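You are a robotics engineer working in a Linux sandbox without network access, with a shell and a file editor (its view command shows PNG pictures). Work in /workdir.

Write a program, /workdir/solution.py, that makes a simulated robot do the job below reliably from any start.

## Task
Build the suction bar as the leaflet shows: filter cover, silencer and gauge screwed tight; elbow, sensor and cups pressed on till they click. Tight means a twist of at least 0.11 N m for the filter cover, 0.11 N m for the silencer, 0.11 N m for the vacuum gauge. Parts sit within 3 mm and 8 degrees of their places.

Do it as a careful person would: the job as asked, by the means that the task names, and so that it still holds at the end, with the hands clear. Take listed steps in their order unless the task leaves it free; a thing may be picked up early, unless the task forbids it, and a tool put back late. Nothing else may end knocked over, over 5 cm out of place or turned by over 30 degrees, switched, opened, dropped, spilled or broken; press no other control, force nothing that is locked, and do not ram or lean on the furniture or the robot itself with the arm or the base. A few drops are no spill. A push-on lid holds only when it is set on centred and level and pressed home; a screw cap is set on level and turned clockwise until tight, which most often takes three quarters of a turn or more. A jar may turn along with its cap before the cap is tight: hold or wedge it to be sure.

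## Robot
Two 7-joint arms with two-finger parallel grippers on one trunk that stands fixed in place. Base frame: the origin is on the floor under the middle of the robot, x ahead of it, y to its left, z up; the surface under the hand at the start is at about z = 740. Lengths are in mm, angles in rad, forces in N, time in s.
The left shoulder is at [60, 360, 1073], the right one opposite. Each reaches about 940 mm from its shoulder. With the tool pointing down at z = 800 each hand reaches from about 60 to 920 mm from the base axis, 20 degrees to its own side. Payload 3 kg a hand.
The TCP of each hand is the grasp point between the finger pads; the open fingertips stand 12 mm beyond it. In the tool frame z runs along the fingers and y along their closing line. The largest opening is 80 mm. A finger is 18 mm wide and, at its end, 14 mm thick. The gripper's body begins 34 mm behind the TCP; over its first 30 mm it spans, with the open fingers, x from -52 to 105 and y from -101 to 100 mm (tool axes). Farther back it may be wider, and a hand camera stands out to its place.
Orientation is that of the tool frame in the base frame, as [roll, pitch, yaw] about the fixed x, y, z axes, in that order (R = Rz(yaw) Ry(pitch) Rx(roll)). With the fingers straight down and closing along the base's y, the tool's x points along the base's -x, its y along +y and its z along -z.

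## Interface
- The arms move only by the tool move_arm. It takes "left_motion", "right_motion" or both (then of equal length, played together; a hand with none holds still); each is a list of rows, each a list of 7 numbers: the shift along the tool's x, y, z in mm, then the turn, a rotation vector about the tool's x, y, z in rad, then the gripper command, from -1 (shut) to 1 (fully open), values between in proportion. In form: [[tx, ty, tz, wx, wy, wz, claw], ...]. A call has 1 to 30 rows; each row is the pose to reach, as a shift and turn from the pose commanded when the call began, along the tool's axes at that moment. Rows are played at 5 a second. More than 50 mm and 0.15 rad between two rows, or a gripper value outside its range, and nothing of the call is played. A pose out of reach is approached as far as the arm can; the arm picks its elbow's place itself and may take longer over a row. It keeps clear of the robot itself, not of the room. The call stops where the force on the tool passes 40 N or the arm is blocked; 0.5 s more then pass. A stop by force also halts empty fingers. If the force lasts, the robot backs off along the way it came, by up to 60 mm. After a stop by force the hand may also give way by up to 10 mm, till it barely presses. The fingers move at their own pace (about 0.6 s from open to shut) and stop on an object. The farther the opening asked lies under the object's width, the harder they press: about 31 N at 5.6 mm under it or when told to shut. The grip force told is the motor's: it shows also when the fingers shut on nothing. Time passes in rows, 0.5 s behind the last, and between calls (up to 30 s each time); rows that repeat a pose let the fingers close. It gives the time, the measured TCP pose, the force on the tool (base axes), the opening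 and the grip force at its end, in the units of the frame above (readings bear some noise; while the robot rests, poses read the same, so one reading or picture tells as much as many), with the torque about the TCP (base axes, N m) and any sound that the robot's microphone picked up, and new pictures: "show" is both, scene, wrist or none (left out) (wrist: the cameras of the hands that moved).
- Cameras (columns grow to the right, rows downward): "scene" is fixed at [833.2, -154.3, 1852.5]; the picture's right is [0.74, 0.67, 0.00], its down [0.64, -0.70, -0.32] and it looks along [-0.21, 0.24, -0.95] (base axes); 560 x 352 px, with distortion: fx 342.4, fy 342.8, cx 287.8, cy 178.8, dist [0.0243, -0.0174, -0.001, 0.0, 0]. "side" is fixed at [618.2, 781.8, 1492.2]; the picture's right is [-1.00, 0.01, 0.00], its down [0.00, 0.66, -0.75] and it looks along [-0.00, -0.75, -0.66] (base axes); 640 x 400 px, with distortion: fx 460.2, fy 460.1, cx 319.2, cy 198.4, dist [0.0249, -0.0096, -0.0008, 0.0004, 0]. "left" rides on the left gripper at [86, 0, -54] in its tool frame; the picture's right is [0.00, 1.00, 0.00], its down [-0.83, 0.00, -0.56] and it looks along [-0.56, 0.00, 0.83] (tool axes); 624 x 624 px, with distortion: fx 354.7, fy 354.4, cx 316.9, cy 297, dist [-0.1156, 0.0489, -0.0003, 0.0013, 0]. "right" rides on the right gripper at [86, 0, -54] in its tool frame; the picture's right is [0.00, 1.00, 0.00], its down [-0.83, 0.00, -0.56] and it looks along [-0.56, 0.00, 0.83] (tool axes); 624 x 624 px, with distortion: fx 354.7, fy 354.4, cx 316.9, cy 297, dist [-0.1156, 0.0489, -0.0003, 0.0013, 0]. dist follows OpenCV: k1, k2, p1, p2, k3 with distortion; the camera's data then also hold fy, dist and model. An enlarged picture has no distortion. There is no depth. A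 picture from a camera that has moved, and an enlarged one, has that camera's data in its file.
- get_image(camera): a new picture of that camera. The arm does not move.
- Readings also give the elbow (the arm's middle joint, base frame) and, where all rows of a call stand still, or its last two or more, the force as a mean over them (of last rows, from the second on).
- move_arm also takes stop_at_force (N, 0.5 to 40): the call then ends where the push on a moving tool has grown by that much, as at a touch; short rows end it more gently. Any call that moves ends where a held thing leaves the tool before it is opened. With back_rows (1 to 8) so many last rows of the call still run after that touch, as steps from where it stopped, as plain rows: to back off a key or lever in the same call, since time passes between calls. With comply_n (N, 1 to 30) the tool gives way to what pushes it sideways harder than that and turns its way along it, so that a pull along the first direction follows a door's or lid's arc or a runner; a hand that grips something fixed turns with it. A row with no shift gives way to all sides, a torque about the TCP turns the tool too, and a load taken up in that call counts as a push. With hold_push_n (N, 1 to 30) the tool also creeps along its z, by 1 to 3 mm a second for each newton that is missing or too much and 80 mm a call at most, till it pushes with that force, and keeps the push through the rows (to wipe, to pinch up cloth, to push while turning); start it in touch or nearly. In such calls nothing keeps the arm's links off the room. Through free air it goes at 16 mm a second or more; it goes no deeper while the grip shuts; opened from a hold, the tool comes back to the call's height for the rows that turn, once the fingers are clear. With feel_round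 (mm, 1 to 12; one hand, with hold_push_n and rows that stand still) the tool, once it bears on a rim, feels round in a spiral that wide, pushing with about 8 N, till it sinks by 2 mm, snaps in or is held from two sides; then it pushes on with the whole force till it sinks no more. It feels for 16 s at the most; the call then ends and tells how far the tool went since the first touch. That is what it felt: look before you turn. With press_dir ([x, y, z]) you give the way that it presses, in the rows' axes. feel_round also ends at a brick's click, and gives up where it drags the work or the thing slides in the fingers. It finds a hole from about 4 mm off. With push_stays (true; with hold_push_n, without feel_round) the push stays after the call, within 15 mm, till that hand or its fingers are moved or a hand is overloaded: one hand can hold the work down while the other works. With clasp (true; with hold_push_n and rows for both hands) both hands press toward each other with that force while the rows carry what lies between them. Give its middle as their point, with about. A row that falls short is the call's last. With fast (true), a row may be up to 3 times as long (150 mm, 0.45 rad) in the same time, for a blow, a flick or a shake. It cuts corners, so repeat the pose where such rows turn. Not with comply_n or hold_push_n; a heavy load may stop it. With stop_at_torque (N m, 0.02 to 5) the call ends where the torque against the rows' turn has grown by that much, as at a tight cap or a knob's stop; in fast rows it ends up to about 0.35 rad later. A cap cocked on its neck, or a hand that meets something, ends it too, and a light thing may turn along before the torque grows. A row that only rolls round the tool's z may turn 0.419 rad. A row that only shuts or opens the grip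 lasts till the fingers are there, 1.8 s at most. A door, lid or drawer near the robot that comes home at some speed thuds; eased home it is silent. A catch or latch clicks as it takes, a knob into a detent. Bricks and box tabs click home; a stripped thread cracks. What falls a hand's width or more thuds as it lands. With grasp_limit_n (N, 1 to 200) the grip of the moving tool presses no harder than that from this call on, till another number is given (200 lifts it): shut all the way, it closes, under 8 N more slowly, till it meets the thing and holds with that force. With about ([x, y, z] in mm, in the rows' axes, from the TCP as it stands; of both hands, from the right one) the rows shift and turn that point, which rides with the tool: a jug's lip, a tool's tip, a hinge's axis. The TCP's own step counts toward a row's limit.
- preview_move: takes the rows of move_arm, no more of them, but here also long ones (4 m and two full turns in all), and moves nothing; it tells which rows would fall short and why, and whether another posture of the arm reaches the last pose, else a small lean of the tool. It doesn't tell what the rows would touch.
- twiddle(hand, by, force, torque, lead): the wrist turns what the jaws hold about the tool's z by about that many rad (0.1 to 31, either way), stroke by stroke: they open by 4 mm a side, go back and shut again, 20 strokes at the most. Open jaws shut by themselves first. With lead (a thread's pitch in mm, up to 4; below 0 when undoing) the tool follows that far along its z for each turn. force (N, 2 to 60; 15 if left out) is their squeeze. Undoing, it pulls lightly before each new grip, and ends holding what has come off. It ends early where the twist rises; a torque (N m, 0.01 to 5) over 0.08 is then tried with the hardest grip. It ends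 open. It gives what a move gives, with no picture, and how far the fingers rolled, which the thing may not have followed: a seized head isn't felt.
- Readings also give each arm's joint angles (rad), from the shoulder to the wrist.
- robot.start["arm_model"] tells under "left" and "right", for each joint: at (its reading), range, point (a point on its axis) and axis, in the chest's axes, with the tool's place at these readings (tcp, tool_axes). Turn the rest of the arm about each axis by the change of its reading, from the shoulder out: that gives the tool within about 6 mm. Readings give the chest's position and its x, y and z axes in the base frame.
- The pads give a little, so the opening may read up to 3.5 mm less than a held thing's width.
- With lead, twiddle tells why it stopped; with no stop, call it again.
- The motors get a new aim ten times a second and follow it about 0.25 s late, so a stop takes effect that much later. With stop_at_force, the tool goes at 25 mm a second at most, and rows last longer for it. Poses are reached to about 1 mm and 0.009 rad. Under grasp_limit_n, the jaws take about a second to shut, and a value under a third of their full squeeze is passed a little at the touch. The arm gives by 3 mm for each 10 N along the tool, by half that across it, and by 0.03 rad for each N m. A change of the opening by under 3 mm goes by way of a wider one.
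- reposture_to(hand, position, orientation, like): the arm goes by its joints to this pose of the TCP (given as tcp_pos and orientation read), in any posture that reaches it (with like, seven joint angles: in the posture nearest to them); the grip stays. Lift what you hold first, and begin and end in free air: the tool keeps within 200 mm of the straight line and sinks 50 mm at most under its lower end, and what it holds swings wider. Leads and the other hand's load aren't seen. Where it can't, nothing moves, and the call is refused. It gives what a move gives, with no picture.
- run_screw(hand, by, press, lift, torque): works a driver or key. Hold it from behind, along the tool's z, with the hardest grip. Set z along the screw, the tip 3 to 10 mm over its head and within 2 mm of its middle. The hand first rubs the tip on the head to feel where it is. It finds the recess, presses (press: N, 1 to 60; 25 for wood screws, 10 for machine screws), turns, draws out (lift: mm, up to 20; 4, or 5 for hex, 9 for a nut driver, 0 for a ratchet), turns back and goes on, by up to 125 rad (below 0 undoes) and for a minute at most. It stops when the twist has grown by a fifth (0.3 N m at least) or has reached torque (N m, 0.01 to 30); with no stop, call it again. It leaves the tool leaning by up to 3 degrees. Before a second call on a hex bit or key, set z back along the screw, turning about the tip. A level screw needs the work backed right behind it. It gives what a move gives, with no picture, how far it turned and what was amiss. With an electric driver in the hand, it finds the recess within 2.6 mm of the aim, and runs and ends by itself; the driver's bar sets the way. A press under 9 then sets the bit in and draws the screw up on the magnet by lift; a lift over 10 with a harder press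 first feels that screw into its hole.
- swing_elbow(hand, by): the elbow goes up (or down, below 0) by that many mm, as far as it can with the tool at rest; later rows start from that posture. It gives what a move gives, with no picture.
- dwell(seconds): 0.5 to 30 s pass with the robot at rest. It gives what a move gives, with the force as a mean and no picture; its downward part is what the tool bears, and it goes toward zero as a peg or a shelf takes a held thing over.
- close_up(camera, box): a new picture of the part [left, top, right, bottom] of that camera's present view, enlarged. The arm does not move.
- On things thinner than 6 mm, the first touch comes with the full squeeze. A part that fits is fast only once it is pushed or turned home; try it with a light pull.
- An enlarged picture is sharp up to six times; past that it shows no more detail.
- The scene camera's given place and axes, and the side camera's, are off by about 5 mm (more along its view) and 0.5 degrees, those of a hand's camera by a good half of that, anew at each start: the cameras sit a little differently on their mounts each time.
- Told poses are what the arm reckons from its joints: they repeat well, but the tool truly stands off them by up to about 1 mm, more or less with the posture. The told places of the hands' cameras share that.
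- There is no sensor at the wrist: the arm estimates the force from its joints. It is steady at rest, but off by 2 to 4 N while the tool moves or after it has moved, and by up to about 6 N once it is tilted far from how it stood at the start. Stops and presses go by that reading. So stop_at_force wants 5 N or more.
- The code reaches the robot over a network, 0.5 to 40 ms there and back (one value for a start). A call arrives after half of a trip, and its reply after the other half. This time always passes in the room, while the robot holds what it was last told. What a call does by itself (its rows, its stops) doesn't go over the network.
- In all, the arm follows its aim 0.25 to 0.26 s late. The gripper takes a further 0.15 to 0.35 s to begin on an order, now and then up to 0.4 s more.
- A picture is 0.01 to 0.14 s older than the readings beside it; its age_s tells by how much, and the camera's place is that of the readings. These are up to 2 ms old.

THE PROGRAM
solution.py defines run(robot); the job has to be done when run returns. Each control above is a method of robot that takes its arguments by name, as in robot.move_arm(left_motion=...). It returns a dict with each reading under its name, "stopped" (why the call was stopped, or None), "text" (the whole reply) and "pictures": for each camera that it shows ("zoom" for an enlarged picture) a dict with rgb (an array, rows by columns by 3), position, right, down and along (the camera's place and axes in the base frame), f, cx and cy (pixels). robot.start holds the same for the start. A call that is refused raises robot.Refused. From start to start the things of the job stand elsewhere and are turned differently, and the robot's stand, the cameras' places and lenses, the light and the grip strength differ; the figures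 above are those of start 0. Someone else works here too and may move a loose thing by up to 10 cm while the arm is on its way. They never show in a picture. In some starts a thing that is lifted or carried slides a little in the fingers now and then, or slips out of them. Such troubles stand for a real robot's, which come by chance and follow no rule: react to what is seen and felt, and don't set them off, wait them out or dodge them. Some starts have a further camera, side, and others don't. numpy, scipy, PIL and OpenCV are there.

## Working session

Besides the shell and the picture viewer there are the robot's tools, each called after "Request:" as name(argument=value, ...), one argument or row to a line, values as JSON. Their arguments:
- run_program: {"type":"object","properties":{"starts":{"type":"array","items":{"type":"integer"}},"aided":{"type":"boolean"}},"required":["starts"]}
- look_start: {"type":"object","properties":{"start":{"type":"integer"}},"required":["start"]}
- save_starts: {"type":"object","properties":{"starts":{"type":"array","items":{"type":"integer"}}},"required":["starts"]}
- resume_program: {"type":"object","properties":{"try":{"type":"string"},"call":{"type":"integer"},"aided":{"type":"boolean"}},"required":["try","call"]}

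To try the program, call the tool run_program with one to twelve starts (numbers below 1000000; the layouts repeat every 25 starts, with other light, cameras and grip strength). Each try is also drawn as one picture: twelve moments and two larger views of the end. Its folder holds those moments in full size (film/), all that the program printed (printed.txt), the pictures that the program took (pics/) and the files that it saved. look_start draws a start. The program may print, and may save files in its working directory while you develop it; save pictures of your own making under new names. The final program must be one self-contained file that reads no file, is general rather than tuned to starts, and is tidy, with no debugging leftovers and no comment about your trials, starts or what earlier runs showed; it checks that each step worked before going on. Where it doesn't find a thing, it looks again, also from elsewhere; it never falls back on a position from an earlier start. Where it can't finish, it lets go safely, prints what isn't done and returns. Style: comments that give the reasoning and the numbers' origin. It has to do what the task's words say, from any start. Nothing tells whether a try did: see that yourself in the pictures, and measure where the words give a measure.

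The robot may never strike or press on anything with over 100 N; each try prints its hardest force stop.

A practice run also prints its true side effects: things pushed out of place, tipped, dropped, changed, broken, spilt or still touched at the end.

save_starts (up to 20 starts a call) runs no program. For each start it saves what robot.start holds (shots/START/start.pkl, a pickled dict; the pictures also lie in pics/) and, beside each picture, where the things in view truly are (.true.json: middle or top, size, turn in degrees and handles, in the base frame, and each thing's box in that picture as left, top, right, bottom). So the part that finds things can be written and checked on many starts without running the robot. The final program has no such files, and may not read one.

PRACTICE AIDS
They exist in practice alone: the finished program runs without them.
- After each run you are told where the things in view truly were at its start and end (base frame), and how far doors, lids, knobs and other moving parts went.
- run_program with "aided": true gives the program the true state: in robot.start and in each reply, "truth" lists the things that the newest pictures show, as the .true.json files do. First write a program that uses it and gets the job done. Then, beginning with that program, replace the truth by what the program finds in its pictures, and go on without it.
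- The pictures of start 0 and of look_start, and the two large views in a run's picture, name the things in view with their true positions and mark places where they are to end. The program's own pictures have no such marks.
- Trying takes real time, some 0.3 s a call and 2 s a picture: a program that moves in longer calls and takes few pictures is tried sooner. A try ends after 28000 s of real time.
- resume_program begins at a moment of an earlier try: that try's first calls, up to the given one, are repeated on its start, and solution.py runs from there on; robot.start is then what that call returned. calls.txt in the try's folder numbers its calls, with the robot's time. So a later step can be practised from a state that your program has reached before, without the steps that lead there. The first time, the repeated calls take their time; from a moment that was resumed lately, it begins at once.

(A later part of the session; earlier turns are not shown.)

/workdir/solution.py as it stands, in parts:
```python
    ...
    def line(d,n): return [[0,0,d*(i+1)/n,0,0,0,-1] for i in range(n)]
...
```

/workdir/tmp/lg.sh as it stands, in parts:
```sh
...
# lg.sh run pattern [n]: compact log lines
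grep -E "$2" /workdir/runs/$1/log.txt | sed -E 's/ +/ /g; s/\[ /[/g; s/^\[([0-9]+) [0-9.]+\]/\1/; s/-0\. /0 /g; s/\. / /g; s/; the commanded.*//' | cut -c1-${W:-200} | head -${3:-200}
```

```bash
cd /workdir && cat src/c_vision.py
```

```text
# -------------------------------------------------------------------- seeing

STILL = np.zeros((1, 3))  # as a list of shifts to try: none at all


class View:
    """A picture with its camera. screens are (shape, pose) pairs that stand in its way."""

    def __init__(self, picture, mount=np.eye(4), screens=(), white=None):
        axes = np.c_[picture["right"], picture["down"], picture["along"]]
        self.told = pose(picture["position"], Rotation.from_matrix(axes).as_matrix())
        self.T = self.told @ mount
        self.screens = list(screens)
        self.focal = np.array([picture["f"], picture.get("fy", picture["f"])])
        self.centre = np.array([picture["cx"], picture["cy"]]) - 0.5  # told from a pixel's corner
        self.distortion = picture.get("dist", np.zeros(5))
        self.image = cv2.GaussianBlur(np.asarray(picture["rgb"], np.float32), (0, 0), 0.8)
        self.size = np.array(self.image.shape[1::-1])
        # Most of a picture is plain, so its median slope is that of the camera's grain.
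        self.grain = max(0.5, float(np.median(norm(np.diff(self.image[::5], axis=1)))))
        self.white = self.table_colour() if white is None else white
        self.maps = {}

    @property
    def eye(self):
        return self.T[:3, 3]

    def table_colour(self):
        """The table makes up the brighter part of the colourless pixels."""
        pixels = self.image[::4, ::4].reshape(-1, 3)
        tint = np.ptp(pixels, axis=1) / (pixels.mean(1) + 1)
        pixels = pixels[tint <= max(0.25, np.percentile(tint, 10))]
        order = np.argsort(pixels.mean(1))
        return np.median(pixels[order[int(0.6 * len(order)):int(0.9 * len(order))]], axis=0) + 1

    def project(self, points):
        p = (np.asarray(points, float) - self.eye) @ self.T[:3, :3]
        depth = np.maximum(p[..., 2], 1.0)
        x, y = np.clip(p[..., 0] / depth, -3, 3), np.clip(p[..., 1] / depth, -3, 3)
        k1, k2, p1, p2, k3 = self.distortion
        r2 = x * x + y * y
        gain = 1 + r2 * (k1 + r2 * (k2 + r2 * k3))
        bent = [x * gain + 2 * p1 * x * y + p2 * (r2 + 2 * x * x),
                y * gain + 2 * p2 * x * y + p1 * (r2 + 2 * y * y)]
        return np.stack(bent, -1) * self.focal + self.centre

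    def scale(self, point):
        """Pixels per mm at a point."""
        return self.focal[0] / norm(point - self.eye)

    def holds(self, pixels):
        return ((pixels > 2) & (pixels < self.size - 3)).all(-1)

    def shows(self, points, others=()):
        """Which points are in the picture, and 1.5 mm clear of whatever stands before them."""
        shown = self.holds(self.project(points))
        for shape, T in [*self.screens, *others]:
            back = inverse(T)
            shown &= ~shape.hides(apply(back, points), apply(back, self.eye), 1.5)
        return shown

    def read(self, values, pixels):
        """A map's values at the nearest pixels, zero outside the picture."""
        pixels = pixels.astype(np.float32)
        return cv2.remap(values, pixels, None, cv2.INTER_NEAREST, borderValue=0)

    def colour(self, name):
        """How well each pixel, from 0 to 1, fits one of the COLOURS."""
        if name == "ribbed":
            return self.ribbed
        if name not in self.maps:
            hue, saturations, brightnesses = COLOURS[name]
            h, s, v = self.tones
            miss = ((s - np.clip(s, *saturations)) / 0.05) ** 2 + (np.log(v / np.clip(v, *brightnesses)) / 0.25) ** 2
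            if hue is not None:
                miss += ((np.abs(wrap(h - hue, 360)) - 5).clip(0) / 4) ** 2
            self.maps[name] = np.exp(-miss).astype(np.float32)
        return self.maps[name]

    @cached_property
    def tones(self):
        return cv2.split(cv2.cvtColor((self.image / self.white + 0.02).astype(np.float32), cv2.COLOR_RGB2HSV))

    @cached_property
    def busy(self):
        """From 0 to 1, how much the brightness ripples within a millimetre or two."""
        grey, mm = self.image.mean(2), self.focal[0] / 200
        mean = cv2.GaussianBlur(grey, (0, 0), 1 + 0.8 * mm)
        return cv2.GaussianBlur(np.minimum(np.abs(grey - mean) / (0.06 * mean + self.grain), 1), (0, 0), 1 + mm)

    @cached_property
    def ribbed(self):
        """A spring has no colour of its own, but it ripples all over."""
        steel = cv2.GaussianBlur(self.colour("steel"), (0, 0), 1 + self.focal[0] / 200)
        return np.clip(2.5 * self.busy - 0.9, 0, 1) * steel

    def edge_field(self, blur):
        """Edges as vectors of twice their normal's angle, so that clutter sums to nothing."""
        blur = max(0.5, round(2 * blur) / 2)
        if blur not in self.maps:
            smooth = cv2.GaussianBlur(self.image, (0, 0), blur)
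            gx, gy = (cv2.Sobel(smooth, -1, *order, scale=1 / 8) for order in ((1, 0), (0, 1)))
            xx, yy, xy = (np.einsum("ijk,ijk->ij", a, b) for a, b in ((gx, gx), (gy, gy), (gx, gy)))
            slope = np.sqrt(xx + yy) + 1e-6
            # Measured against its surroundings, a faint edge counts nearly as much as a bold one.
            nearby = cv2.GaussianBlur(slope, (0, 0), 3 * blur + 1.5) + self.grain / (0.5 + blur)
            strength = np.clip(slope / nearby - 0.5, 0, 1) / slope ** 2
            self.maps[blur] = np.dstack([(xx - yy) * strength, 2 * xy * strength])
        return self.maps[blur]

    def outline(self, shape, T, others, step):
        """The edge points of a thing at T that show, their pixels, and the normals there."""
        points, directions = shape.edges(apply(inverse(T), self.eye), step)
        world = apply(T, points)
        shown = self.shows(world, others)
        world, directions = world[shown], directions[shown] @ T[:3, :3].T
        pixels = self.project(world)
        tangents = self.project(world + 0.01 * directions) - pixels
        return world, pixels, tangents[:, ::-1] * (-1, 1) / (norm(tangents)[:, None] + 1e-12)

    def moved_pixels(self, points, shifts):
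        """Pixels of the points under each of many small shifts: shifts by points by 2."""
        pixels = self.project(points)
        slopes = self.project(points + np.eye(3)[:, None]) - pixels
        return pixels + (shifts @ slopes.reshape(3, -1)).reshape(len(shifts), -1, 2)

    def edge_match(self, shape, T, shifts, others, coarse):
        """How well the edges match under each shift, if they may be coarse mm off."""
        points, _, normals = self.outline(shape, T, others, max(1.0, 2 * coarse))
        if len(points) < 8:
            return np.zeros(len(shifts))
        field = self.edge_field(coarse * self.scale(T[:3, 3]))
        nx, ny = normals.T
        wanted = np.c_[nx * nx - ny * ny, 2 * nx * ny].ravel()
        seen = self.read(field, self.moved_pixels(points, shifts))
        return seen.reshape(len(shifts), -1) @ wanted / len(points)

    def colour_match(self, kind, T, shifts):
        """How well all of a part's patches that face the camera match, under each shift."""
        eye = apply(inverse(T), self.eye)
        steep = (eye[2] - kind.height / 2) / norm(eye - kind.height / 2 * UP)
        in_sight = {"side": abs(steep) < 0.97, "top": steep > 0.45, "foot": steep < -0.45, "always": True}
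        matches = []
        for colour, where, points in kind.patches:
            if where == "side":
                points = apply(spin(bearing(eye)), points)
            if not in_sight[where]:
                continue
            pixels = self.moved_pixels(apply(T, points), shifts)
            matches.append(self.read(self.colour(colour), pixels).mean(1))
            if matches[0].max() < 0.3:
                return np.zeros(len(shifts))
        if not matches:
            return np.zeros(len(shifts))
        # A gleam may wash out any one patch.
        return np.exp(np.log(0.15 + 0.85 * np.minimum(1.3 * np.array(matches), 1)).mean(0))

    def nearest_edges(self, pixels, normals, reach):
        """How far along each normal the likeliest edge lies, and how far to trust it."""
        steps = span(reach + 1.5, 0.5)
        lines = pixels[:, None] + steps[:, None] * normals[:, None]
        tangents = normals[:, None, ::-1] * (-1, 1)
        profile = np.mean([cv2.remap(self.image, (lines + aside * tangents).astype(np.float32), None,
                                     cv2.INTER_CUBIC, borderMode=cv2.BORDER_REPLICATE)
                           for aside in (-1.5, 0, 1.5)], axis=0)
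        slope = norm(profile[:, 2:] - profile[:, :-2])
        before, here, after, steps = slope[:, :-2], slope[:, 1:-1], slope[:, 2:], steps[2:-2]
        merit = ((here >= before) & (here > after)) * np.sqrt(here) * np.exp(-(steps / reach) ** 2)
        best = np.arange(len(pixels)), merit.argmax(1)
        a, b, c = before[best], here[best], after[best]
        between = np.clip(0.25 * (a - c) / np.minimum(a - 2 * b + c, -1e-6), -0.25, 0.25)
        return steps[best[1]] + between, np.clip(b / self.grain / 2 - 0.8, 0, 1) * (merit[best] > 0)


def fit(views, shape, T, spread, others=(), reach=1.5, frame=None, expected=None):
    """Move a thing from T till its edges lie on those of the views.

    spread says how far it may shift and turn from the expected pose, along and about the axes
    of frame; reach is how many mm its edges may be off at first. Gives the pose, and the share
    of its edges that are really there.
    """
    frame = pose(T[:3, 3]) if frame is None else frame
    expected = T if expected is None else expected
    stiffness = np.diag(np.array(spread, float) ** -2)
    for reach in [*np.geomspace(reach, 0.35, 6), 0.35]:
        rows = []
        for view in views:
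            scale = view.scale(T[:3, 3])
            points, pixels, normals = view.outline(shape, T, others, max(0.7, 3 / scale))
            if len(points) < 8:
                continue
            limit = max(1.2, reach * np.median(view.scale(points)))
            miss, trust = view.nearest_edges(pixels, normals, limit)
            pull = ((view.project(points + 0.01 * np.eye(3)[:, None]) - pixels) * normals).sum(2).T / 0.01
            pull = pull @ frame[:3, :3]
            lever = np.cross(apply(inverse(frame), points), pull)
            rows.append(np.c_[np.c_[pull, lever, miss] / limit, trust])
        if not rows:
            return T, 0.0
        rows = np.vstack(rows)
        slopes, miss, trust = rows[:, :6], rows[:, 6], rows[:, 7]
        so_far = inverse(frame) @ T @ inverse(expected) @ frame
        so_far, step = np.r_[so_far[:3, 3], rotvec(so_far)], np.zeros(6)
        for _ in range(5):
            # Stray edges get little weight; neighbours err alike, so each counts for little.
            weighted = slopes.T * trust / (1 + ((miss - slopes @ step) / 0.5) ** 2) ** 2
            step = np.linalg.solve(weighted @ slopes + stiffness, weighted @ miss - stiffness @ so_far)
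        T = frame @ pose(step[:3], step[3:]) @ inverse(frame) @ T
    return T, float(np.mean(trust * np.exp(-((miss - slopes @ step) / 0.6) ** 2)))


def best_matches(view, shape, poses, shifts, others, coarse, count=1):
    """The best few of all the poses under all the shifts, at most one for each pose."""
    found = []
    for T in poses:
        match = view.edge_match(shape, T, shifts, others, coarse)
        found.append((match.max(), pose(shifts[match.argmax()]) @ T))
    return [T for _, T in sorted(found, key=FIRST, reverse=True)[:count]]


def spot_bar(view):
    """Rough pose of the bar from its red top, and how far that patch is from the bar's size."""
    x, y = np.arange(200, 1200, 2), np.arange(-800, 800, 2)  # all that the arms can reach
    plane = grid(x, y, [TABLE + BAR_SIZE[2]]).reshape(len(x), len(y), 3)
    red = (view.read(view.colour("red"), view.project(plane)) > 0.4).astype(np.uint8)
    red = cv2.morphologyEx(red, cv2.MORPH_OPEN, np.ones((3, 3)))
    count, labels, stats, _ = cv2.connectedComponentsWithStats(red)
    if count < 2:
        return np.inf, None
    patch = plane[labels == 1 + np.argmax(stats[1:, cv2.CC_STAT_AREA])][:, :2]
    middle, sides, degrees = cv2.minAreaRect(patch.astype(np.float32))
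    yaw = wrap(np.radians(degrees + 90 * (sides[0] > sides[1])), np.pi)
    return norm(np.sort(sides) - BAR_SIZE[:2]), pose((*middle, TABLE), yaw * UP)


def find_bar(view, near):
    """The bar's pose in a view, from a guess some 25 mm off, and the share of edges found."""
    poses = [near @ spin(end + yaw) for end in (0, np.pi) for yaw in span(0.06, 0.02)]
    guesses = best_matches(view, BAR, poses, grid(span(27, 3), span(27, 3), [0]), (), 2.0, count=3)
    poses = [T @ spin(yaw) for T in guesses for yaw in span(0.01, 0.01)]
    guesses = best_matches(view, BAR, poses, grid(span(6, 1.5), span(6, 1.5), span(4, 2)), (), 1.0, count=3)
    fits = [fit([view], BAR, T, (5, 5, 5, 0.01, 0.01, 0.03), reach=3) for T in guesses]
    return max(fits, key=SECOND)


def find_pads(view, tool):
    """Where the open pads seem to be, from the tool's told pose, and the share of their edges found."""
    view = copy.copy(view)
    view.screens = []
    [T] = best_matches(view, PADS, [tool], grid(*[span(8, 0.6)] * 3), (), 0.3)
    return fit([view], PADS, T, (9, 9, 9, 0.005, 0.005, 0.005), reach=0.8)


def calibrate(sightings):
    """The bar's pose and each hand camera's true mount, from (hand, view, bar as seen there).

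    The bar stands still, so it has to come out in one place from all sides, and the pads have to
    come out on the tool.
    """
    hands = list(dict.fromkeys(hand for hand, _, _ in sightings))
    rough = sightings[-1][2]
    rough = pose((*rough[:2, 3], TABLE), bearing(rough[:3, 0]) * UP)
    on_bar, on_pads = [], []
    for hand, view, T in sightings:
        points = view.outline(BAR, T, (), 12)[0]
        on_bar.append((hands.index(hand), view.told, apply(inverse(T), points), apply(inverse(view.T), points)))
        T, quality = find_pads(view, view.told @ inverse(hand.camera))
        if quality > 0.7:
            on_pads.append((hands.index(hand), hand.camera, apply(inverse(view.T), T[:3, 3])))

    def unpack(x):
        return rough @ pose(x[:3], x[3] * UP), [pose(m[:3], m[3:]) for m in x[4:].reshape(-1, 6)]

    # What the task says of the mounts; a told pose is good to about half a millimetre.
    spread = np.array([50, 50, 0.7, 0.1] + [2, 2, 2.5, 0.004, 0.004, 0.004] * len(hands))

    def misses(x):
        bar, mounts = unpack(x)
        rows = [(apply(told @ mounts[i], seen) - apply(bar, points)).ravel() / 0.5 / np.sqrt(len(points))
                for i, told, points, seen in on_bar]
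        rows += [apply(camera @ mounts[i], seen) / 0.2 for i, camera, seen in on_pads]
        return np.concatenate([*rows, x / spread])

    bar, mounts = unpack(least_squares(misses, 0 * spread, x_scale=spread).x)
    return bar, dict(zip(hands, mounts))


def rests(kind, fallen):
    """Poses in which a part rests on z = 0 with its middle over the origin."""
    poses = [spin(turn) for turn in around(24) if turn == 0 or turn < kind.period]
    for up in kind.ups if fallen else ():
        T = pose(turn=(0, -np.arccos(up[2]), 0)) @ spin(-np.arctan2(up[1], up[0]))
        T = pose((*-kind.middle(T)[:2], -kind.lowest(T))) @ T
        poses += [spin(turn) @ T for turn in around(24 if kind.period or up[2] > -0.9 else 1)]
    return poses


def spot_parts(view, kind, poses, centre, radius, levels, others):
    """Parts of a kind within about radius of centre, as (merit, pose), the best first.

    poses are the rests to try, and levels(point) the heights on which a part may rest there.
    """
    shifts = grid(span(15, 1.5), span(15, 1.5), [0])
    tiles = grid(span(radius + 14, 30), span(radius + 14, 30), [0]) + (*centre[:2], 0)
    tiles[:, 2] = [np.mean(levels(tile)) for tile in tiles]
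    middles = tiles + kind.middle(poses[-1])
    # Only near an edge and near its most telling colour is it worth matching a part.
    nearby = np.ones([int(50 * np.median(view.scale(middles)))] * 2)
    hints = np.minimum(cv2.dilate(cv2.blur(view.colour(kind.patches[0][0]), (3, 3)), nearby),
                       cv2.dilate(view.busy, nearby))
    guesses = []
    for tile, rest in itertools.product(tiles[view.read(hints, view.project(middles)[None])[0] > 0.35], poses):
        T = pose(tile) @ rest
        match = view.colour_match(kind, T, shifts)
        likely = np.flatnonzero(match > 0.25)
        if len(likely):
            match = match[likely] * view.edge_match(kind.shape, T, shifts[likely], (), 0.8)
            guesses.append((match.max(), pose(shifts[likely[match.argmax()]]) @ T))
    guesses.sort(key=FIRST, reverse=True)
    found = []
    while guesses and guesses[0][0] > 0.06 and len(found) < 6:
        place = kind.middle(guesses[0][1])
        here = [T for _, T in guesses if norm(kind.middle(T) - place) < 15][:2 + len(poses) // 6]
        guesses = [guess for guess in guesses if norm(kind.middle(guess[1]) - place) >= 15]
        # Along the line of sight, a part's size tells on which level it rests.
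        sight = (view.eye - place) / (view.eye - place)[2]
        fits = [examine(view, kind, pose(sight * (level - kind.lowest(T))) @ T, others)
                for T in here for level in levels(place)]
        found.append(max(fits, key=FIRST))
    return sorted(found, key=FIRST, reverse=True)


def settle(view, kind, T, others, headings=(0,)):
    """Slide a part about on its level, by up to 3 mm, and turn it, to where its edges match best."""
    shifts = grid(span(3, 0.5), span(3, 0.5), [0])
    if len(headings) > 1:
        poses = [turn_about(kind.middle(T), heading * UP) @ T for heading in headings]
        [T] = best_matches(view, kind.shape, poses, shifts, others, 0.75)
    return best_matches(view, kind.shape, [T @ spin(turn) for turn in around(kind.phases)], shifts, others, 0.3)[0]


def examine(view, kind, T, others):
    """Fit a part that rests near T. Gives a merit from 0 to 1, for its colours and edges, and its pose."""
    def screens():
        return [*others, *[(kind.stand, T)] * bool(kind.stand and slant(T) < 0.1)]

    T = settle(view, kind, T, screens(), span(0.1, 0.1) if kind.period or abs(T[2, 2]) < 0.99 else [0])
    T, quality = fit([view], kind.shape, T, (3, 3, 0.1, 0.002, 0.002, 0.3), screens(), 0.8, pose(kind.middle(T)))
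    shown = min(1, view.shows(apply(T, kind.shape.cloud), others).mean() / 0.6)
    edges = max(0, view.edge_match(kind.shape, T, STILL, screens(), 0.3)[0])
    return view.colour_match(kind, T, STILL)[0] * np.sqrt(quality * edges) * shown, T


def find_held(view, kind, T, pinch):
    """Fit a part that was at T when the pads closed on it. Gives a merit from 0 to 1, and its pose.

    pinch is the tool's frame at the pads, between which the part can only slide and swing.
    """
    line, sight = pinch[:3, 1], (kind.middle(T) - view.eye) / norm(kind.middle(T) - view.eye)
    ways = np.array([np.cross(line, sight), line, sight])

    def polished(guess):
        [guess] = best_matches(view, kind.shape, [guess], grid(span(2, 0.25), span(1, 0.25), [0]) @ ways, (), 0.2)
        frame = pose(kind.middle(guess), np.c_[np.cross(line, guess[:3, 2]), line, guess[:3, 2]])
        moved, quality = fit([view], kind.shape, guess, (3, 1, 3, 0.01, 0.1, 0.3), (), 0.8, frame)
        slid = norm(apply(moved @ inverse(T), pinch[:3, 3]) - pinch[:3, 3])
        # The farther it would have had to slide and swing, the better its edges have to match.
        return quality - 0.007 * slid - 0.2 * slant(inverse(T) @ moved), moved

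    unmoved = [T @ spin(turn) for turn in around(kind.phases)]
    poses = [turn_about(pinch[:3, 3], swing * line) @ guess for guess in unmoved for swing in span(0.42, 0.07)]
    shifts = grid(span(13, 0.6), span(1.5, 0.7), span(10, 2.5)) @ ways
    best = max(map(polished, unmoved + best_matches(view, kind.shape, poses, shifts, (), 0.4, count=6)), key=FIRST)
    # A fit sticks fast most easily in what shows least, so those ways are shaken up till it convinces.
    shakes = np.random.default_rng(0).normal(0, (5, 0.13, 2, 1.2 * (kind.phases > 1)), (120, 4))
    for number, (depth, swing, slide, turn) in enumerate(shakes):
        if number >= 10 and best[0] > 0.77:
            break
        shaken = pose(depth * sight) @ turn_about(kind.middle(best[1]), swing * line) @ best[1]
        best = max(best, polished(shaken @ pose(slide * UP, turn * UP)), key=FIRST)
    return best


def find_seated(view, kind, home, way, others):
    """Fit a part on its seat, at home or up to way above. Gives a merit from 0 to 1, and its pose.

    Colours are of no help here, as the parts mirror the red bar.
    """
    turns = [turn for turn in around(24) if turn < kind.period] or around(kind.phases)
    fits = []
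    # Some of a part's rings match at other heights too, so its home has the benefit of the doubt.
    for doubt, heights in ((0, span(1.5, 0.5)), (0.1, np.arange(3, way + 1, 0.7))):
        shifts = grid(span(2.1, 0.7), span(2.1, 0.7), heights)
        for T in best_matches(view, kind.shape, [home @ spin(turn) for turn in turns], shifts, others, 0.35, count=4):
            T, quality = fit([view], kind.shape, T, (0.7, 0.7, 2, 0.02, 0.02, 0.3), others, 0.8)
            edges = max(0, view.edge_match(kind.shape, T, STILL, others, 0.3)[0])
            fits.append((np.sqrt(quality * edges) - doubt, T))
    return max(fits, key=FIRST)


def find_leaflet(views, bar):
    """The pose of the leaflet's stand behind the bar, and the share of its lines found."""
    places = grid(span(40, 40) + 125, span(120, 40), [0])
    poses = [bar @ pose(place, yaw * UP) for place in places for yaw in span(0.45, 0.03)]
    shifts, others = grid(span(20, 4), span(20, 4), [0]), [(block(50, 180, 0, 30), bar)]
    guesses = [T @ pose((0, panels * 80.5, 0))  # one column of panels looks much like the next
               for view in views for T in best_matches(view, LEAFLET, poses, shifts, others, 2.5)
               for panels in (-1, 0, 1)]
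    fits = [fit(views, LEAFLET, T, (9, 9, 1, 0.003, 0.01, 0.05), others, reach=6) for T in guesses]
    return max(fits, key=SECOND)


def bare_places(views, near, level):
    """Plain places within 90 mm of those in near, and so on the table: x, y and how far the nearest edge is."""
    x, y = np.arange(300, 1000, 2), np.arange(-400, 400, 2)
    plane = grid(x, y, [level]).reshape(len(x), len(y), 3)
    room = np.zeros(plane.shape[:2])
    for view in views:
        plain = view.shows(plane.reshape(-1, 3)).reshape(room.shape) & (view.read(view.busy, view.project(plane)) < 0.45)
        room = np.maximum(room, 2 * cv2.distanceTransform(plain.astype(np.uint8), cv2.DIST_L2, 5))
    places = np.dstack([plane[..., :2], room])[::3, ::3].reshape(-1, 3)
    return places[KDTree(np.reshape(near, (-1, 2))).query(places[:, :2])[0] < 90]
```

```bash
cd /workdir && for r in 018 019 020; do echo == $r; cut -c1-190 runs/${r}_*/printed.txt | sed -E 's/ +/ /g' | head -60; done
```

```text
== 018
start 535.9 [789.3 205.9 796.6] [-5.3 1.7 9.4] [-0.09 0.05 0.17] 27.6 snap ([787.0, 206.0, 785.0], -85.0, 0)
wait 538.0 [789.3 205.9 796.5] [-4.9 1.5 8.8] [-0.17 0.05 0.22] 27.6 ([787.0, 206.0, 785.0], -85.0, 0)
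open 539.6 [789.3 205.9 796.5] [ 0.3 -0.3 -0.3] [0. 0.04 0.11] 35.6 ([787.0, 206.0, 785.0], -84.0, 0)
.5
right_gripper_force: 0.1
right_joint angles: [0.028, 0.012, -0.262, 2.293, -0.002, 0.834, 0.344]
right_elbow: [143.8, -378.9, 1387.9]
left joints allow a turn about the tool's z of: [1.047, -5.236]
chest position: [0.0, -0.1, 1072.9]
chest axes: [[1.0, 0.0, 0.0], [0.0, 1.0, 0.0], [0.0, 0.0, 1.0]]
shut 540.8 [789.3 205.9 796.5] [ 0.1 -0.2 -0.2] [0.04 0.02 0.12] 27.6 ([787.0, 206.0, 785.0], -84.0, 0)
pull 541.7 [789.3 205.9 796.5] [-0.2 -0.3 -1.1] [0. 0.04 0.19] 27.6 the force on the tool changed ([787.0, 206.0, 785.0], -85.0, 0)
push 543.5 [789.6 205.8 796.4] [ 0.6 -0.1 -1. ] [0.03 0.11 0.16] 27.6 the force on the tool changed pop ([788.0, 206.0, 785.0], -85.0, 0)
open 544.7 [789.2 205.4 796.3] [-0.1 -1. -1.1] [0.12 0.02 0.17] 35.6 ([788.0, 206.0, 785.0], -85.0, 0)
up 545.4 [788.8 205.7 825.5] [-0.4 -0.1 -0.6] [ 0.05 -0.17 0.06] 35.6 ([788.0, 206.0, 785.0], -85.0, 0)
== 019
start 543.5 [789.6 205.8 796.4] [ 0.6 -0.1 -1. ] [0.03 0.11 0.16] 27.6 the force on the tool changed pop ([788.0, 206.0, 785.0], -85.0, 0)
pull 2 545.1 [789.2 205.5 797.8] [ 0.2 -0.9 -1.2] [0.13 0.06 0.16] 27.6 ([787.0, 206.0, 786.0], -85.0, 0)
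pull 4 546.6 [789.4 205.5 799.5] [ 0.7 0. -1.6] [0.02 0.15 0.15] 27.6 ([787.0, 206.0, 788.0], -85.0, 0)
pull 6 548.2 [789.3 205.6 802.2] [-0.5 0.2 -2.3] [0.03 0.01 0.14] 27.6 ([787.0, 206.0, 791.0], -85.0, 0)
push -4 549.7 [789.3 205.5 800. ] [ 0. -0.2 -1. ] [0.07 0.05 0.17] 27.6 ([787.0, 206.0, 788.0], -85.0, 0)
push -2 551.2 [789.4 205.6 797.5] [ 1.4 0.2 -0.6] [0.02 0.2 0.18] 27.6 ([787.0, 206.0, 786.0], -85.0, 0)
push 0 552.8 [789.5 205.5 797.3] [1.9 0. 1.5] [0.03 0.23 0.19] 27.6 ([788.0, 206.0, 786.0], -85.0, 0)
push 2 554.3 [789.5 205.9 796.6] [-1.1 -0.2 4.2] [-0.01 0.1 0.24] 27.6 snap ([787.0, 206.0, 785.0], -85.0, 0)
 'snap' ['heard: snap']
push 4 555.8 [789.5 205.9 796.6] [-3.7 0.2 7.6] [0.1 0. 0.36] 27.6 ([787.0, 206.0, 785.0], -85.0, 0)
push 6 557.4 [789.6 205.9 796.6] [-6.5 0.7 11.6] [ 0.06 -0.07 0.2 ] 27.6 ([787.0, 206.0, 785.0], -85.0, 0)
push 8 558.9 [789.6 205.9 796.6] [-7. 2.1 14.7] [ 0.07 -0.08 0.25] 27.6 ([787.0, 206.0, 785.0], -85.0, 0)
pull -6 560.4 [789.6 205.9 796.6] [-5.9 2.2 13.1] [ 0.03 -0.04 0.2 ] 27.6 ([787.0, 206.0, 785.0], -85.0, 0)
pull -4 562.1 [789.6 205.9 796.6] [-3. 0.4 9.2] [0.09 0. 0.12] 27.6 ([787.0, 206.0, 785.0], -85.0, 0)
pull -2 563.6 [789.6 205.9 796.6] [-3.6 0. 7.4] [ 0.05 -0.07 0.19] 27.6 ([787.0, 206.0, 785.0], -85.0, 0)
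pull 0 565.1 [789.6 205.9 796.5] [-1.3 -0.2 3.9] [ 0.07 -0.06 0.14] 27.6 pop ([787.0, 206.0, 785.0], -85.0, 0)
 'pop' ['heard: pop']
pull 2 566.6 [789.1 205.8 798. ] [-0.3 -0.8 -1. ] [ 0.11 -0.02 0.12] 27.6 ([787.0, 206.0, 786.0], -85.0, 0)
pull 4 568.2 [789.2 205.7 799.8] [-0.2 -0.2 -1.4] [ 0.04 -0.05 0.1 ] 27.6 ([787.0, 206.0, 789.0], -85.0, 0)
pull 6 569.7 [789.3 205.8 801.9] [-1.2 0.4 -2. ] [-0.02 -0.16 0.09] 27.6 ([787.0, 206.0, 791.0], -85.0, 0)
pull 8 571.2 [789.3 205.7 804.1] [-1.8 0.1 -2. ] [ 0.01 -0.2 0.07] 27.6 ([787.0, 206.0, 793.0], -85.0, 0)
pull 10 572.8 [789.2 205.7 805.9] [-1.5 0.3 -0.8] [-0.03 -0.14 0.1 ] 27.6 ([787.0, 206.0, 795.0], -85.0, 0)
push 575.6 [789.6 205.9 796.5] [-0.4 -0.3 0.1] [-0.01 -0.06 0.16] 27.6 the force on the tool changed snap ([787.0, 206.0, 785.0], -85.0, 0)
 'snap' ['heard: snap']
open 576.8 [789.6 205.9 796.4] [ 0.2 -0.3 0.4] [-0.03 0.05 0.13] 35.6 pop ([787.0, 206.0, 785.0], -85.0, 0)
 'pop' ['heard: pop']
up 577.7 [789.2 205.5 826.3] [-0.2 0.3 0.4] [ 0.05 -0.14 0.05] 35.6 ([787.0, 206.0, 785.0], -85.0, 0)
== 020
shut 796.3 F1 | up 800.8 F-1 | 
turn 801.1 F-2 | [([787.0, 206.0, 790.0], -85.0)] [-0.9, 0.1, -2.0]
push8 796.5 F0 S | open 796.6 F0 | shut 796.6 F-0 | pull 801.4 F-1 | 
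push14 796.4 F0 S SNAP | open 796.3 F0 | shut 796.5 F-0 | pull 800.9 F-1 POP | 
push14 796.2 F0 S SNAP | open 796.1 F-1 | shut 796.1 F-1 POP | pull 797.4 F1 S | p 798.2 F-1 | p 800.7 F-1 | 
push22 796.0 F4 S SNAP | open 795.7 F1 | shut 795.7 F0 | pull 795.8 F0 S | p 795.8 F-4 | p 800.5 F-2 POP | 
turn 800.5 F-1 | [([788.0, 206.0, 790.0], -90.0)] [0.4, -0.4, -1.2]
push8 796.1 F0 S SNAP | open 796.1 F0 POP | shut 796.1 F1 SNAP | pull 800.5 F-1 POP | 
push14 796.0 F1 S | open 796.0 F1 | shut 796.0 F-0 SNAP | pull 796.8 F1 S POP | p 798.0 F-2 | p 800.6 F-1 | 
push14 796.0 F0 S SNAP | open 795.7 F-0 | shut 795.4 F0 | pull 800.7 F-1 POP | 
push22 794.7 F1 S SNAP | open 794.7 F-0 | shut 794.7 F-1 | pull 799.5 F-2 POP | 
turn 799.6 F-2 | [([788.0, 206.0, 790.0], -95.0)] [-0.3, -0.4, -2.4]
push8 794.9 F-2 S SNAP | open 794.8 F-2 POP | shut 794.7 F-2 SNAP | pull 799.1 F-2 POP | 
push14 794.8 F-0 S SNAP | open 794.8 F-1 | shut 794.8 F-1 | pull 795.8 F-0 S POP | p 796.2 F-2 | p 798.3 F-2 | p 800.4 F-1 | 
push14 794.5 F1 S SNAP | open 794.5 F1 | shut 794.5 F1 | pull 794.5 F1 S | p 794.5 F-3 | p 800.1 F-1 POP | 
push22 793.2 F1 S SNAP | open 793.0 F1 | shut 793.0 F0 | pull 793.1 F0 S | p 793.1 F-4 | p 796.9 F-1 POP | 
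```

```bash
cd /workdir && for s in 1 16 22; do echo == $s; sed -n '/SEAT 13/,/SEAT 16/p' runs/015_start$s/log.txt | grep -E 'stop_at|HEARD|SEAT|grasp_limit' | sed -E 's/ +/ /g' | cut -c1-220; done
```

```text
== 1
[329 507.9] == SEAT 13 sensor
[333 516.1] mv r 1 [616.4 -79.4 777.8] yaw 3.03 F [0.5 0.9 1.6] Mz 0.06 w 44.3 0.0 {'stop_at_force': 10.0} 
[340 523.6] mv r 1 [788.2 -99.4 805.9] yaw -3.14 F [-0.4 0.8 0.2] Mz -0.06 w 29.4 24.4 {'stop_at_force': 14.0} STOP stopped in row 1 (right hand): the force on the tool changed by as much as was asked; the commanded pose
[345 527.6] mv r 1 [787.6 -99.7 799.9] yaw -3.13 F [-3.6 -0.7 4. ] Mz -0.02 w 29.4 25.1 {'stop_at_force': 14.0} STOP stopped in row 1 (right hand): the force on the tool changed by as much as was asked; the commanded pos
[346 529.1] mv r 1 [787.6 -99.7 799.9] yaw -3.13 F [1.4 0.8 0.7] Mz -0.02 w 37.4 0.1 {'grasp_limit_n': 200} 
[348 530.3] SEATED sensor True q 0.94 [-0.7 0.2 0.9 0. -0.7 0.3] all 0.94 0.49 0.34 0.56 0.32 0.16 
[348 530.3] == SEAT 14 elbow
[353 541.9] mv l 1 [658.9 283.8 774.4] yaw -0.16 F [-2.1 -1.9 -0.7] Mz 0.09 w 41.6 0.1 {'stop_at_force': 10.0} 
[360 549.8] mv l 1 [787. 205.7 795.8] yaw 0.06 F [-3.6 -0.5 8.6] Mz 0.01 w 27.6 25.3 {'stop_at_force': 14.0} HEARD snap
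[361 552.0] mv l 1 [787. 205.8 795.8] yaw 0.06 F [ 0.1 -0.8 -1.2] Mz 0.04 w 35.5 0.0 {'grasp_limit_n': 200} 
[363 553.4] SEATED elbow True q 0.81 [ 1.1 -0.7 0.6 0. 0. 2.7] all 0.81 0.66 0.60 0.35 0.81 0.38 TRUE d [-1.1 0.4 -0.7] tilt 0 vs 0
[363 553.4] == SEAT 15 cup
[368 563.6] mv r 1 [ 752.2 -225.1 784.7] yaw 2.44 F [ 1.8 -0.3 0.5] Mz 0.1 w 66.3 0.1 {'stop_at_force': 10.0} 
[375 571.6] mv r 1 [831.8 -84.3 859.2] yaw 2.62 F [-3.3 -2.4 10.8] Mz -0.02 w 50.5 25.0 {'stop_at_force': 14.0} HEARD snap
[376 574.0] mv r 1 [831.7 -84.4 859.2] yaw 2.62 F [ 0.8 -0.5 1.3] Mz -0.04 w 58.5 0.0 {'grasp_limit_n': 200} 
[378 575.3] SEATED cup True q 0.89 [-0.7 0.4 -0. 0.1 -0. -0. ] all 0.89 0.23 TRUE d [ 0.6 -1.1 -0. ] tilt 0 vs 0
[378 575.3] == SEAT 16 cup
== 16
[333 496.9] == SEAT 13 sensor
[337 503.5] mv r 1 [ 700.1 -121.4 778.3] yaw -2.91 F [-0.2 1.7 1.2] Mz 0.04 w 44.3 0.1 {'stop_at_force': 10.0} 
[344 511.5] mv r 1 [ 787.2 -100.2 806.3] yaw 3.14 F [-0.9 1.7 2.5] Mz 0.05 w 29.4 23.3 {'stop_at_force': 14.0} STOP stopped in row 1 (right hand): the force on the tool changed by as much as was asked; the commanded pose
[349 515.0] mv r 1 [ 786.6 -100. 799.9] yaw 3.14 F [ 0.4 1.4 -2.2] Mz 0.09 w 29.4 23.3 {'stop_at_force': 14.0} STOP stopped in row 1 (right hand): the force on the tool changed by as much as was asked; the commanded pose
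[350 516.1] mv r 1 [787.1 -99.4 801.1] yaw 3.14 F [0.2 1.4 0.2] Mz 0.02 w 37.5 0.0 {'grasp_limit_n': 200} 
[352 517.3] SEATED sensor True q 0.58 [-0.4 -0.1 -0.6 -0.2 -1.1 1.8] all 0.57 0.42 0.58 0.44 0.30 0.29 
[352 517.3] == SEAT 14 elbow
[357 527.9] mv l 1 [616.7 235.6 774.3] yaw 0.19 F [-0.2 0.3 1.2] Mz 0.06 w 42.2 0.1 {'stop_at_force': 10.0} 
[364 535.9] mv l 1 [789.5 205.8 796.7] yaw 0.04 F [-5.3 1.7 9.4] Mz 0.17 w 27.6 22.5 {'stop_at_force': 14.0} HEARD snap
[365 537.6] mv l 1 [789.6 205.8 796.6] yaw 0.04 F [ 0. 0.2 -0.4] Mz 0.11 w 35.6 0.2 {'grasp_limit_n': 200} HEARD pop
[367 539.0] SEATED elbow True q 0.78 [ 1. 0.1 0.7 -0. -0.1 2.1] all 0.78 0.66 0.64 0.75 0.31 0.33 TRUE d [-2.1 0.3 -0.6] tilt 0 vs 0
[367 539.0] == SEAT 15 cup
[372 548.5] mv r 1 [ 838. -339.5 783.7] yaw 2.44 F [-0.3 1.8 1.7] Mz -0.02 w 66.7 0.1 {'stop_at_force': 10.0} 
[379 556.8] mv r 1 [834.3 -84.3 857.7] yaw 2.79 F [0.8 4.6 0.6] Mz 0.01 w 49.6 22.7 {'stop_at_force': 14.0} STOP stopped in row 1 (right hand): the force on the tool changed by as much as was asked; the commanded pose no
[380 558.5] mv r 6 [834.3 -84.1 857.2] yaw 2.79 F [-4.4 2.6 15.8] Mz -0.03 w 49.6 22.3 {'stop_at_force': 25.0} 
[381 560.5] mv r 1 [833.9 -84.1 857.5] yaw 2.79 F [ 0.6 1.9 -0.1] Mz -0.05 w 58.6 0.0 {'grasp_limit_n': 200} 
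[383 561.8] SEATED cup True q 0.58 [-0.5 0.2 -0.3 0.4 1.1 -0.1] all 0.58 0.25 TRUE d [0.1 0.3 1.5] tilt 0 vs 1
[383 561.8] == SEAT 16 cup
== 22
[380 563.8] == SEAT 13 sensor
[383 569.2] mv r 1 [ 649.7 -135.7 827.7] yaw -0.13 F [0. 0.1 0.5] Mz -0.14 w 44.0 0.0 {'grasp_limit_n': 200} 
[384 570.4] == SEAT 13 sensor
[390 590.1] mv r 1 [ 648.5 -134.7 777.4] yaw 3.00 F [ 1. 0.5 -1.1] Mz -0.01 w 44.0 0.0 {'stop_at_force': 10.0} 
[397 598.1] mv r 1 [788.4 -99.2 806.5] yaw -3.14 F [ 0.4 -0.7 -0.1] Mz 0.03 w 29.4 25.9 {'stop_at_force': 14.0} STOP stopped in row 1 (right hand): the force on the tool changed by as much as was asked; the commanded pos
[402 602.0] mv r 1 [787.2 -99.7 804.3] yaw -3.14 F [ 0.2 0.1 -1.9] Mz 0.05 w 29.4 26.1 {'stop_at_force': 14.0} STOP stopped in row 1 (right hand): the force on the tool changed by as much as was asked; the commanded pose
[407 605.8] mv r 1 [787.1 -99.6 804.6] yaw 3.14 F [-1.5 0.3 -2.8] Mz 0.1 w 29.4 26.2 {'stop_at_force': 14.0} STOP stopped in row 1 (right hand): the force on the tool changed by as much as was asked; the commanded pose n
[411 612.6] mv r 8 [618.9 8. 769.6] yaw -2.79 F [ 0.5 0.2 -0.7] Mz 0.11 w 29.4 25.5 {'stop_at_force': 7.0} STOP stopped in row 8 (right hand): the force on the tool changed by as much as was asked; the commanded pose now
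[412 613.7] mv r 1 [618.1 7.5 769.5] yaw -2.79 F [ 1. 0. -0.6] Mz 0.06 w 37.5 0.0 {'grasp_limit_n': 200} 
[413 614.8] == SEAT 13 sensor
[417 621.1] mv r 1 [618.3 5.8 769.9] yaw -2.79 F [-0.9 0. 0.1] Mz 0.02 w 44.3 0.1 {'stop_at_force': 10.0} 
[424 629.6] mv r 1 [789.8 -98.3 806.8] yaw -3.14 F [-1.3 -1.3 -0.5] Mz 0.01 w 29.4 26.0 {'stop_at_force': 14.0} STOP stopped in row 1 (right hand): the force on the tool changed by as much as was asked; the commanded pos
[429 633.6] mv r 1 [786.5 -99.7 800. ] yaw -3.14 F [ 0. 0.4 -0.7] Mz 0.03 w 29.4 25.5 {'stop_at_force': 14.0} STOP stopped in row 1 (right hand): the force on the tool changed by as much as was asked; the commanded pose 
[430 634.7] mv r 1 [786.5 -99.7 800. ] yaw -3.14 F [ 0.4 0.5 -1.9] Mz 0.01 w 37.5 0.1 {'grasp_limit_n': 200} 
[432 636.0] SEATED sensor True q 0.95 [-0.7 0. 1.6 0.1 -0.8 0.1] all 0.95 0.38 0.37 0.58 0.37 0.29 
[432 636.0] == SEAT 14 elbow
[437 646.8] mv l 1 [703.3 229.1 774.1] yaw -0.21 F [-1. -0.3 0.7] Mz 0.05 w 41.6 0.0 {'stop_at_force': 10.0} 
[444 654.1] mv l 1 [789.8 206.2 796.3] yaw 0.04 F [-3.7 0. 7.1] Mz 0.29 w 27.5 25.7 {'stop_at_force': 14.0} HEARD snap
[445 655.7] mv l 1 [789.7 206.4 796.1] yaw 0.04 F [ 0.2 0.1 -0.3] Mz 0.17 w 34.6 0.0 {'grasp_limit_n': 200} HEARD pop
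[447 656.8] SEATED elbow True q 0.85 [-0. 0.5 0. -0.1 -0.2 3.2] all 0.85 0.74 0.68 0.85 0.70 0.65 TRUE d [-2.2 -0.1 0.2] tilt 0 vs 0
[447 656.8] == SEAT 15 cup
[452 666.3] mv r 1 [ 708.8 -283. 784.7] yaw 2.97 F [-0.1 0.8 -1.3] Mz -0.07 w 66.4 0.2 {'stop_at_force': 10.0} 
[459 674.5] mv r 1 [832.4 -86.7 858.4] yaw -3.14 F [-0.3 0.1 5.3] Mz 0.2 w 49.7 26.4 {'stop_at_force': 14.0} HEARD snap
[460 676.4] mv r 1 [832.4 -86.3 858.2] yaw -3.14 F [ 1.1 -0.7 -0.9] Mz 0.13 w 58.6 0.0 {'grasp_limit_n': 200} 
[462 677.5] SEATED cup True q 0.57 [ 0.2 -0.3 -1.3 0. 1.4 -1.5] all 0.57 0.33 TRUE d [-0.9 0.7 1.5] tilt 0 vs 1
[462 677.5] == SEAT 16 cup
```

```bash
cd /workdir && for s in 1 13 16 22; do echo == $s; grep -E 'HEARD|== SEAT 1[3-8]' runs/015_start$s/log.txt | sed -E 's/ +/ /g; s/^\[ ?([0-9]+) [0-9.]+\].*(HEARD|== SEAT)/\1 \2/' | tr '\n' ';'; echo; done; grep -rhoE 'HEARD .*' runs/*/log.txt | sort | uniq -c; grep -rhoiE 'heard[^|]{0,60}' runs/*/printed.txt runs/*/calls.txt | sort | uniq -c | sort -rn | head -20; sed -n 360,368p runs/015_start16/calls.txt
```

```text
== 1
329 == SEAT 13 sensor;345 HEARD snap;348 == SEAT 14 elbow;360 HEARD snap;363 == SEAT 15 cup;375 HEARD snap;378 == SEAT 16 cup;389 HEARD snap;392 == SEAT 17 cup;403 HEARD snap;406 == SEAT 18 cup;417 == SEAT 18 cup;429 HEARD snap;
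== 13

== 16
333 == SEAT 13 sensor;349 HEARD snap;352 == SEAT 14 elbow;364 HEARD snap;365 HEARD pop;367 == SEAT 15 cup;383 == SEAT 16 cup;394 HEARD snap;397 == SEAT 17 cup;409 HEARD snap;412 == SEAT 18 cup;423 == SEAT 18 cup;435 HEARD snap;
== 22
380 == SEAT 13 sensor;384 == SEAT 13 sensor;413 == SEAT 13 sensor;429 HEARD snap;432 == SEAT 14 elbow;444 HEARD snap;445 HEARD pop;447 == SEAT 15 cup;459 HEARD snap;462 == SEAT 16 cup;473 HEARD snap;476 == SEAT 17 cup;488 HEARD snap;491 == SEAT 18 cup;502 == SEAT 18 cup;514 HEARD snap;
      2 HEARD pop
     17 HEARD snap
      2 heard: snap']
      2 heard: snap', 'stops so far: 2, the hardest at 54 N', "stopped in
      2 heard: pop']
      1 heard: snap', "stopped in row 1 (left hand): the force on the too
      1 heard: snap
      1 heard', 'stops so far', 'stopped in row 1 (right hand)', 'truth',
      1 heard', 'stopped in row 2 (right hand)', 'pictures']
360 533.1 s move_arm
361 533.1 s get_image
362 533.5 s close_up
363 534.5 s move_arm
364 535.9 s move_arm
365 537.6 s move_arm
366 539.0 s move_arm
367 539.0 s close_up
368 542.9 s move_arm
```

```bash
cd /workdir && cat > tmp/exp2.py <<'EOF'
import numpy as np
from scipy.spatial.transform import Rotation as Ro
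class X:
    def __init__(s,robot,h): s.r,s.h,s.rep,s.claw=robot,h,robot.start,-1.0; s.line=[]
    @property
    def R(s): return Ro.from_euler('xyz',s.rep[s.h+'_orientation']).as_matrix()
    @property
    def p(s): return np.array(s.rep[s.h+'_tcp_pos'])
    @property
    def F(s): return np.array(s.rep[s.h+'_contact_force'])
    def mv(s,tag,d=(0,0,0),w=(0,0,0),op=None,n=1,quiet=False,**k):
        if op is not None: s.claw=max(-1,op/40-1)
        m=np.r_[s.R.T@np.array(d,float),s.R.T@np.array(w,float)]
        s.rep=s.r.move_arm(**{s.h+'_motion':[[*map(float,m*(i+1)/n),s.claw] for i in range(n)]},**k)
        h=str(s.rep.get('heard') or '').upper()
        if h or not quiet: s.line.append('%s %.1f F%.0f,%.0f,%.0f%s %s'%(tag,s.p[2]-790,*s.F,'S' if s.rep['stopped'] else '',h))
        return h
    def flush(s,t=''): print(t,' | '.join(s.line)); s.line=[]
EOF
cat tmp/exp2.py > solution.py; cat >> solution.py <<'EOF'
def run(robot):
    x=X(robot,'left'); p0=x.p.copy()
    def reset(off=(0,0)):
        x.mv('to',p0-x.p+(*off,0),op=35.6,n=3,quiet=True); x.mv('shut',op=0,quiet=True); x.mv('up',(0,0,6),n=3,quiet=True); x.line=[]
    offs=[(0,0),(0,.6),(0,-.6),(0,0),(0,1),(0,-1)]
    for o in offs:   # A: open under load
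        reset(o); x.mv('push',(0,0,-13),n=8); x.mv('open',op=35.6); x.mv('up',(0,0,25),n=2,quiet=True); x.flush('A')
    for o in offs:   # B: stop at 22, open
        reset(o); x.mv('push',(0,0,-20),n=10,stop_at_force=22); x.mv('open',op=35.6); x.mv('up',(0,0,25),n=2,quiet=True); x.flush('B')
    for o in offs:   # C: leave it unlatched, press with the shut fingertips
        reset(o); x.mv('down',(0,0,-3),n=3,quiet=True); x.mv('open',op=35.6,quiet=True); x.mv('up',(0,0,25),n=2,quiet=True); x.mv('shut',op=0,quiet=True)
        x.mv('over',(788-x.p[0],200+o[1]-x.p[1],0),quiet=True); x.mv('push',(0,0,-16),n=8,stop_at_force=12); x.mv('up',(0,0,10),n=5); x.mv('open',op=35.6,quiet=True); x.mv('back',(*(p0-x.p)[:2],0),quiet=True); x.flush('C')
    for o in offs:   # D: push, ease the grip under load, open
        reset(o); x.mv('push',(0,0,-11),n=8); x.mv('ease',grasp_limit_n=3); x.mv('open',op=35.6,grasp_limit_n=200); x.mv('up',(0,0,25),n=2,quiet=True); x.flush('D')
    for tag,d,w in [('x',(1,0,0),(0,0,0)),('y',(0,1,0),(0,0,0)),('rx',(0,0,0),(.015,0,0)),('ry',(0,0,0),(0,.015,0)),('rz',(0,0,0),(0,0,.02))]:
        reset(); x.mv('push',(0,0,-12),n=8)
        for sg in (1,1,-1,-1,-1,-1,1,1): x.mv(tag,sg*np.array(d),sg*np.array(w),n=2)
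        x.mv('open',op=35.6); x.flush('E')
EOF
```

```text
(no output)
```

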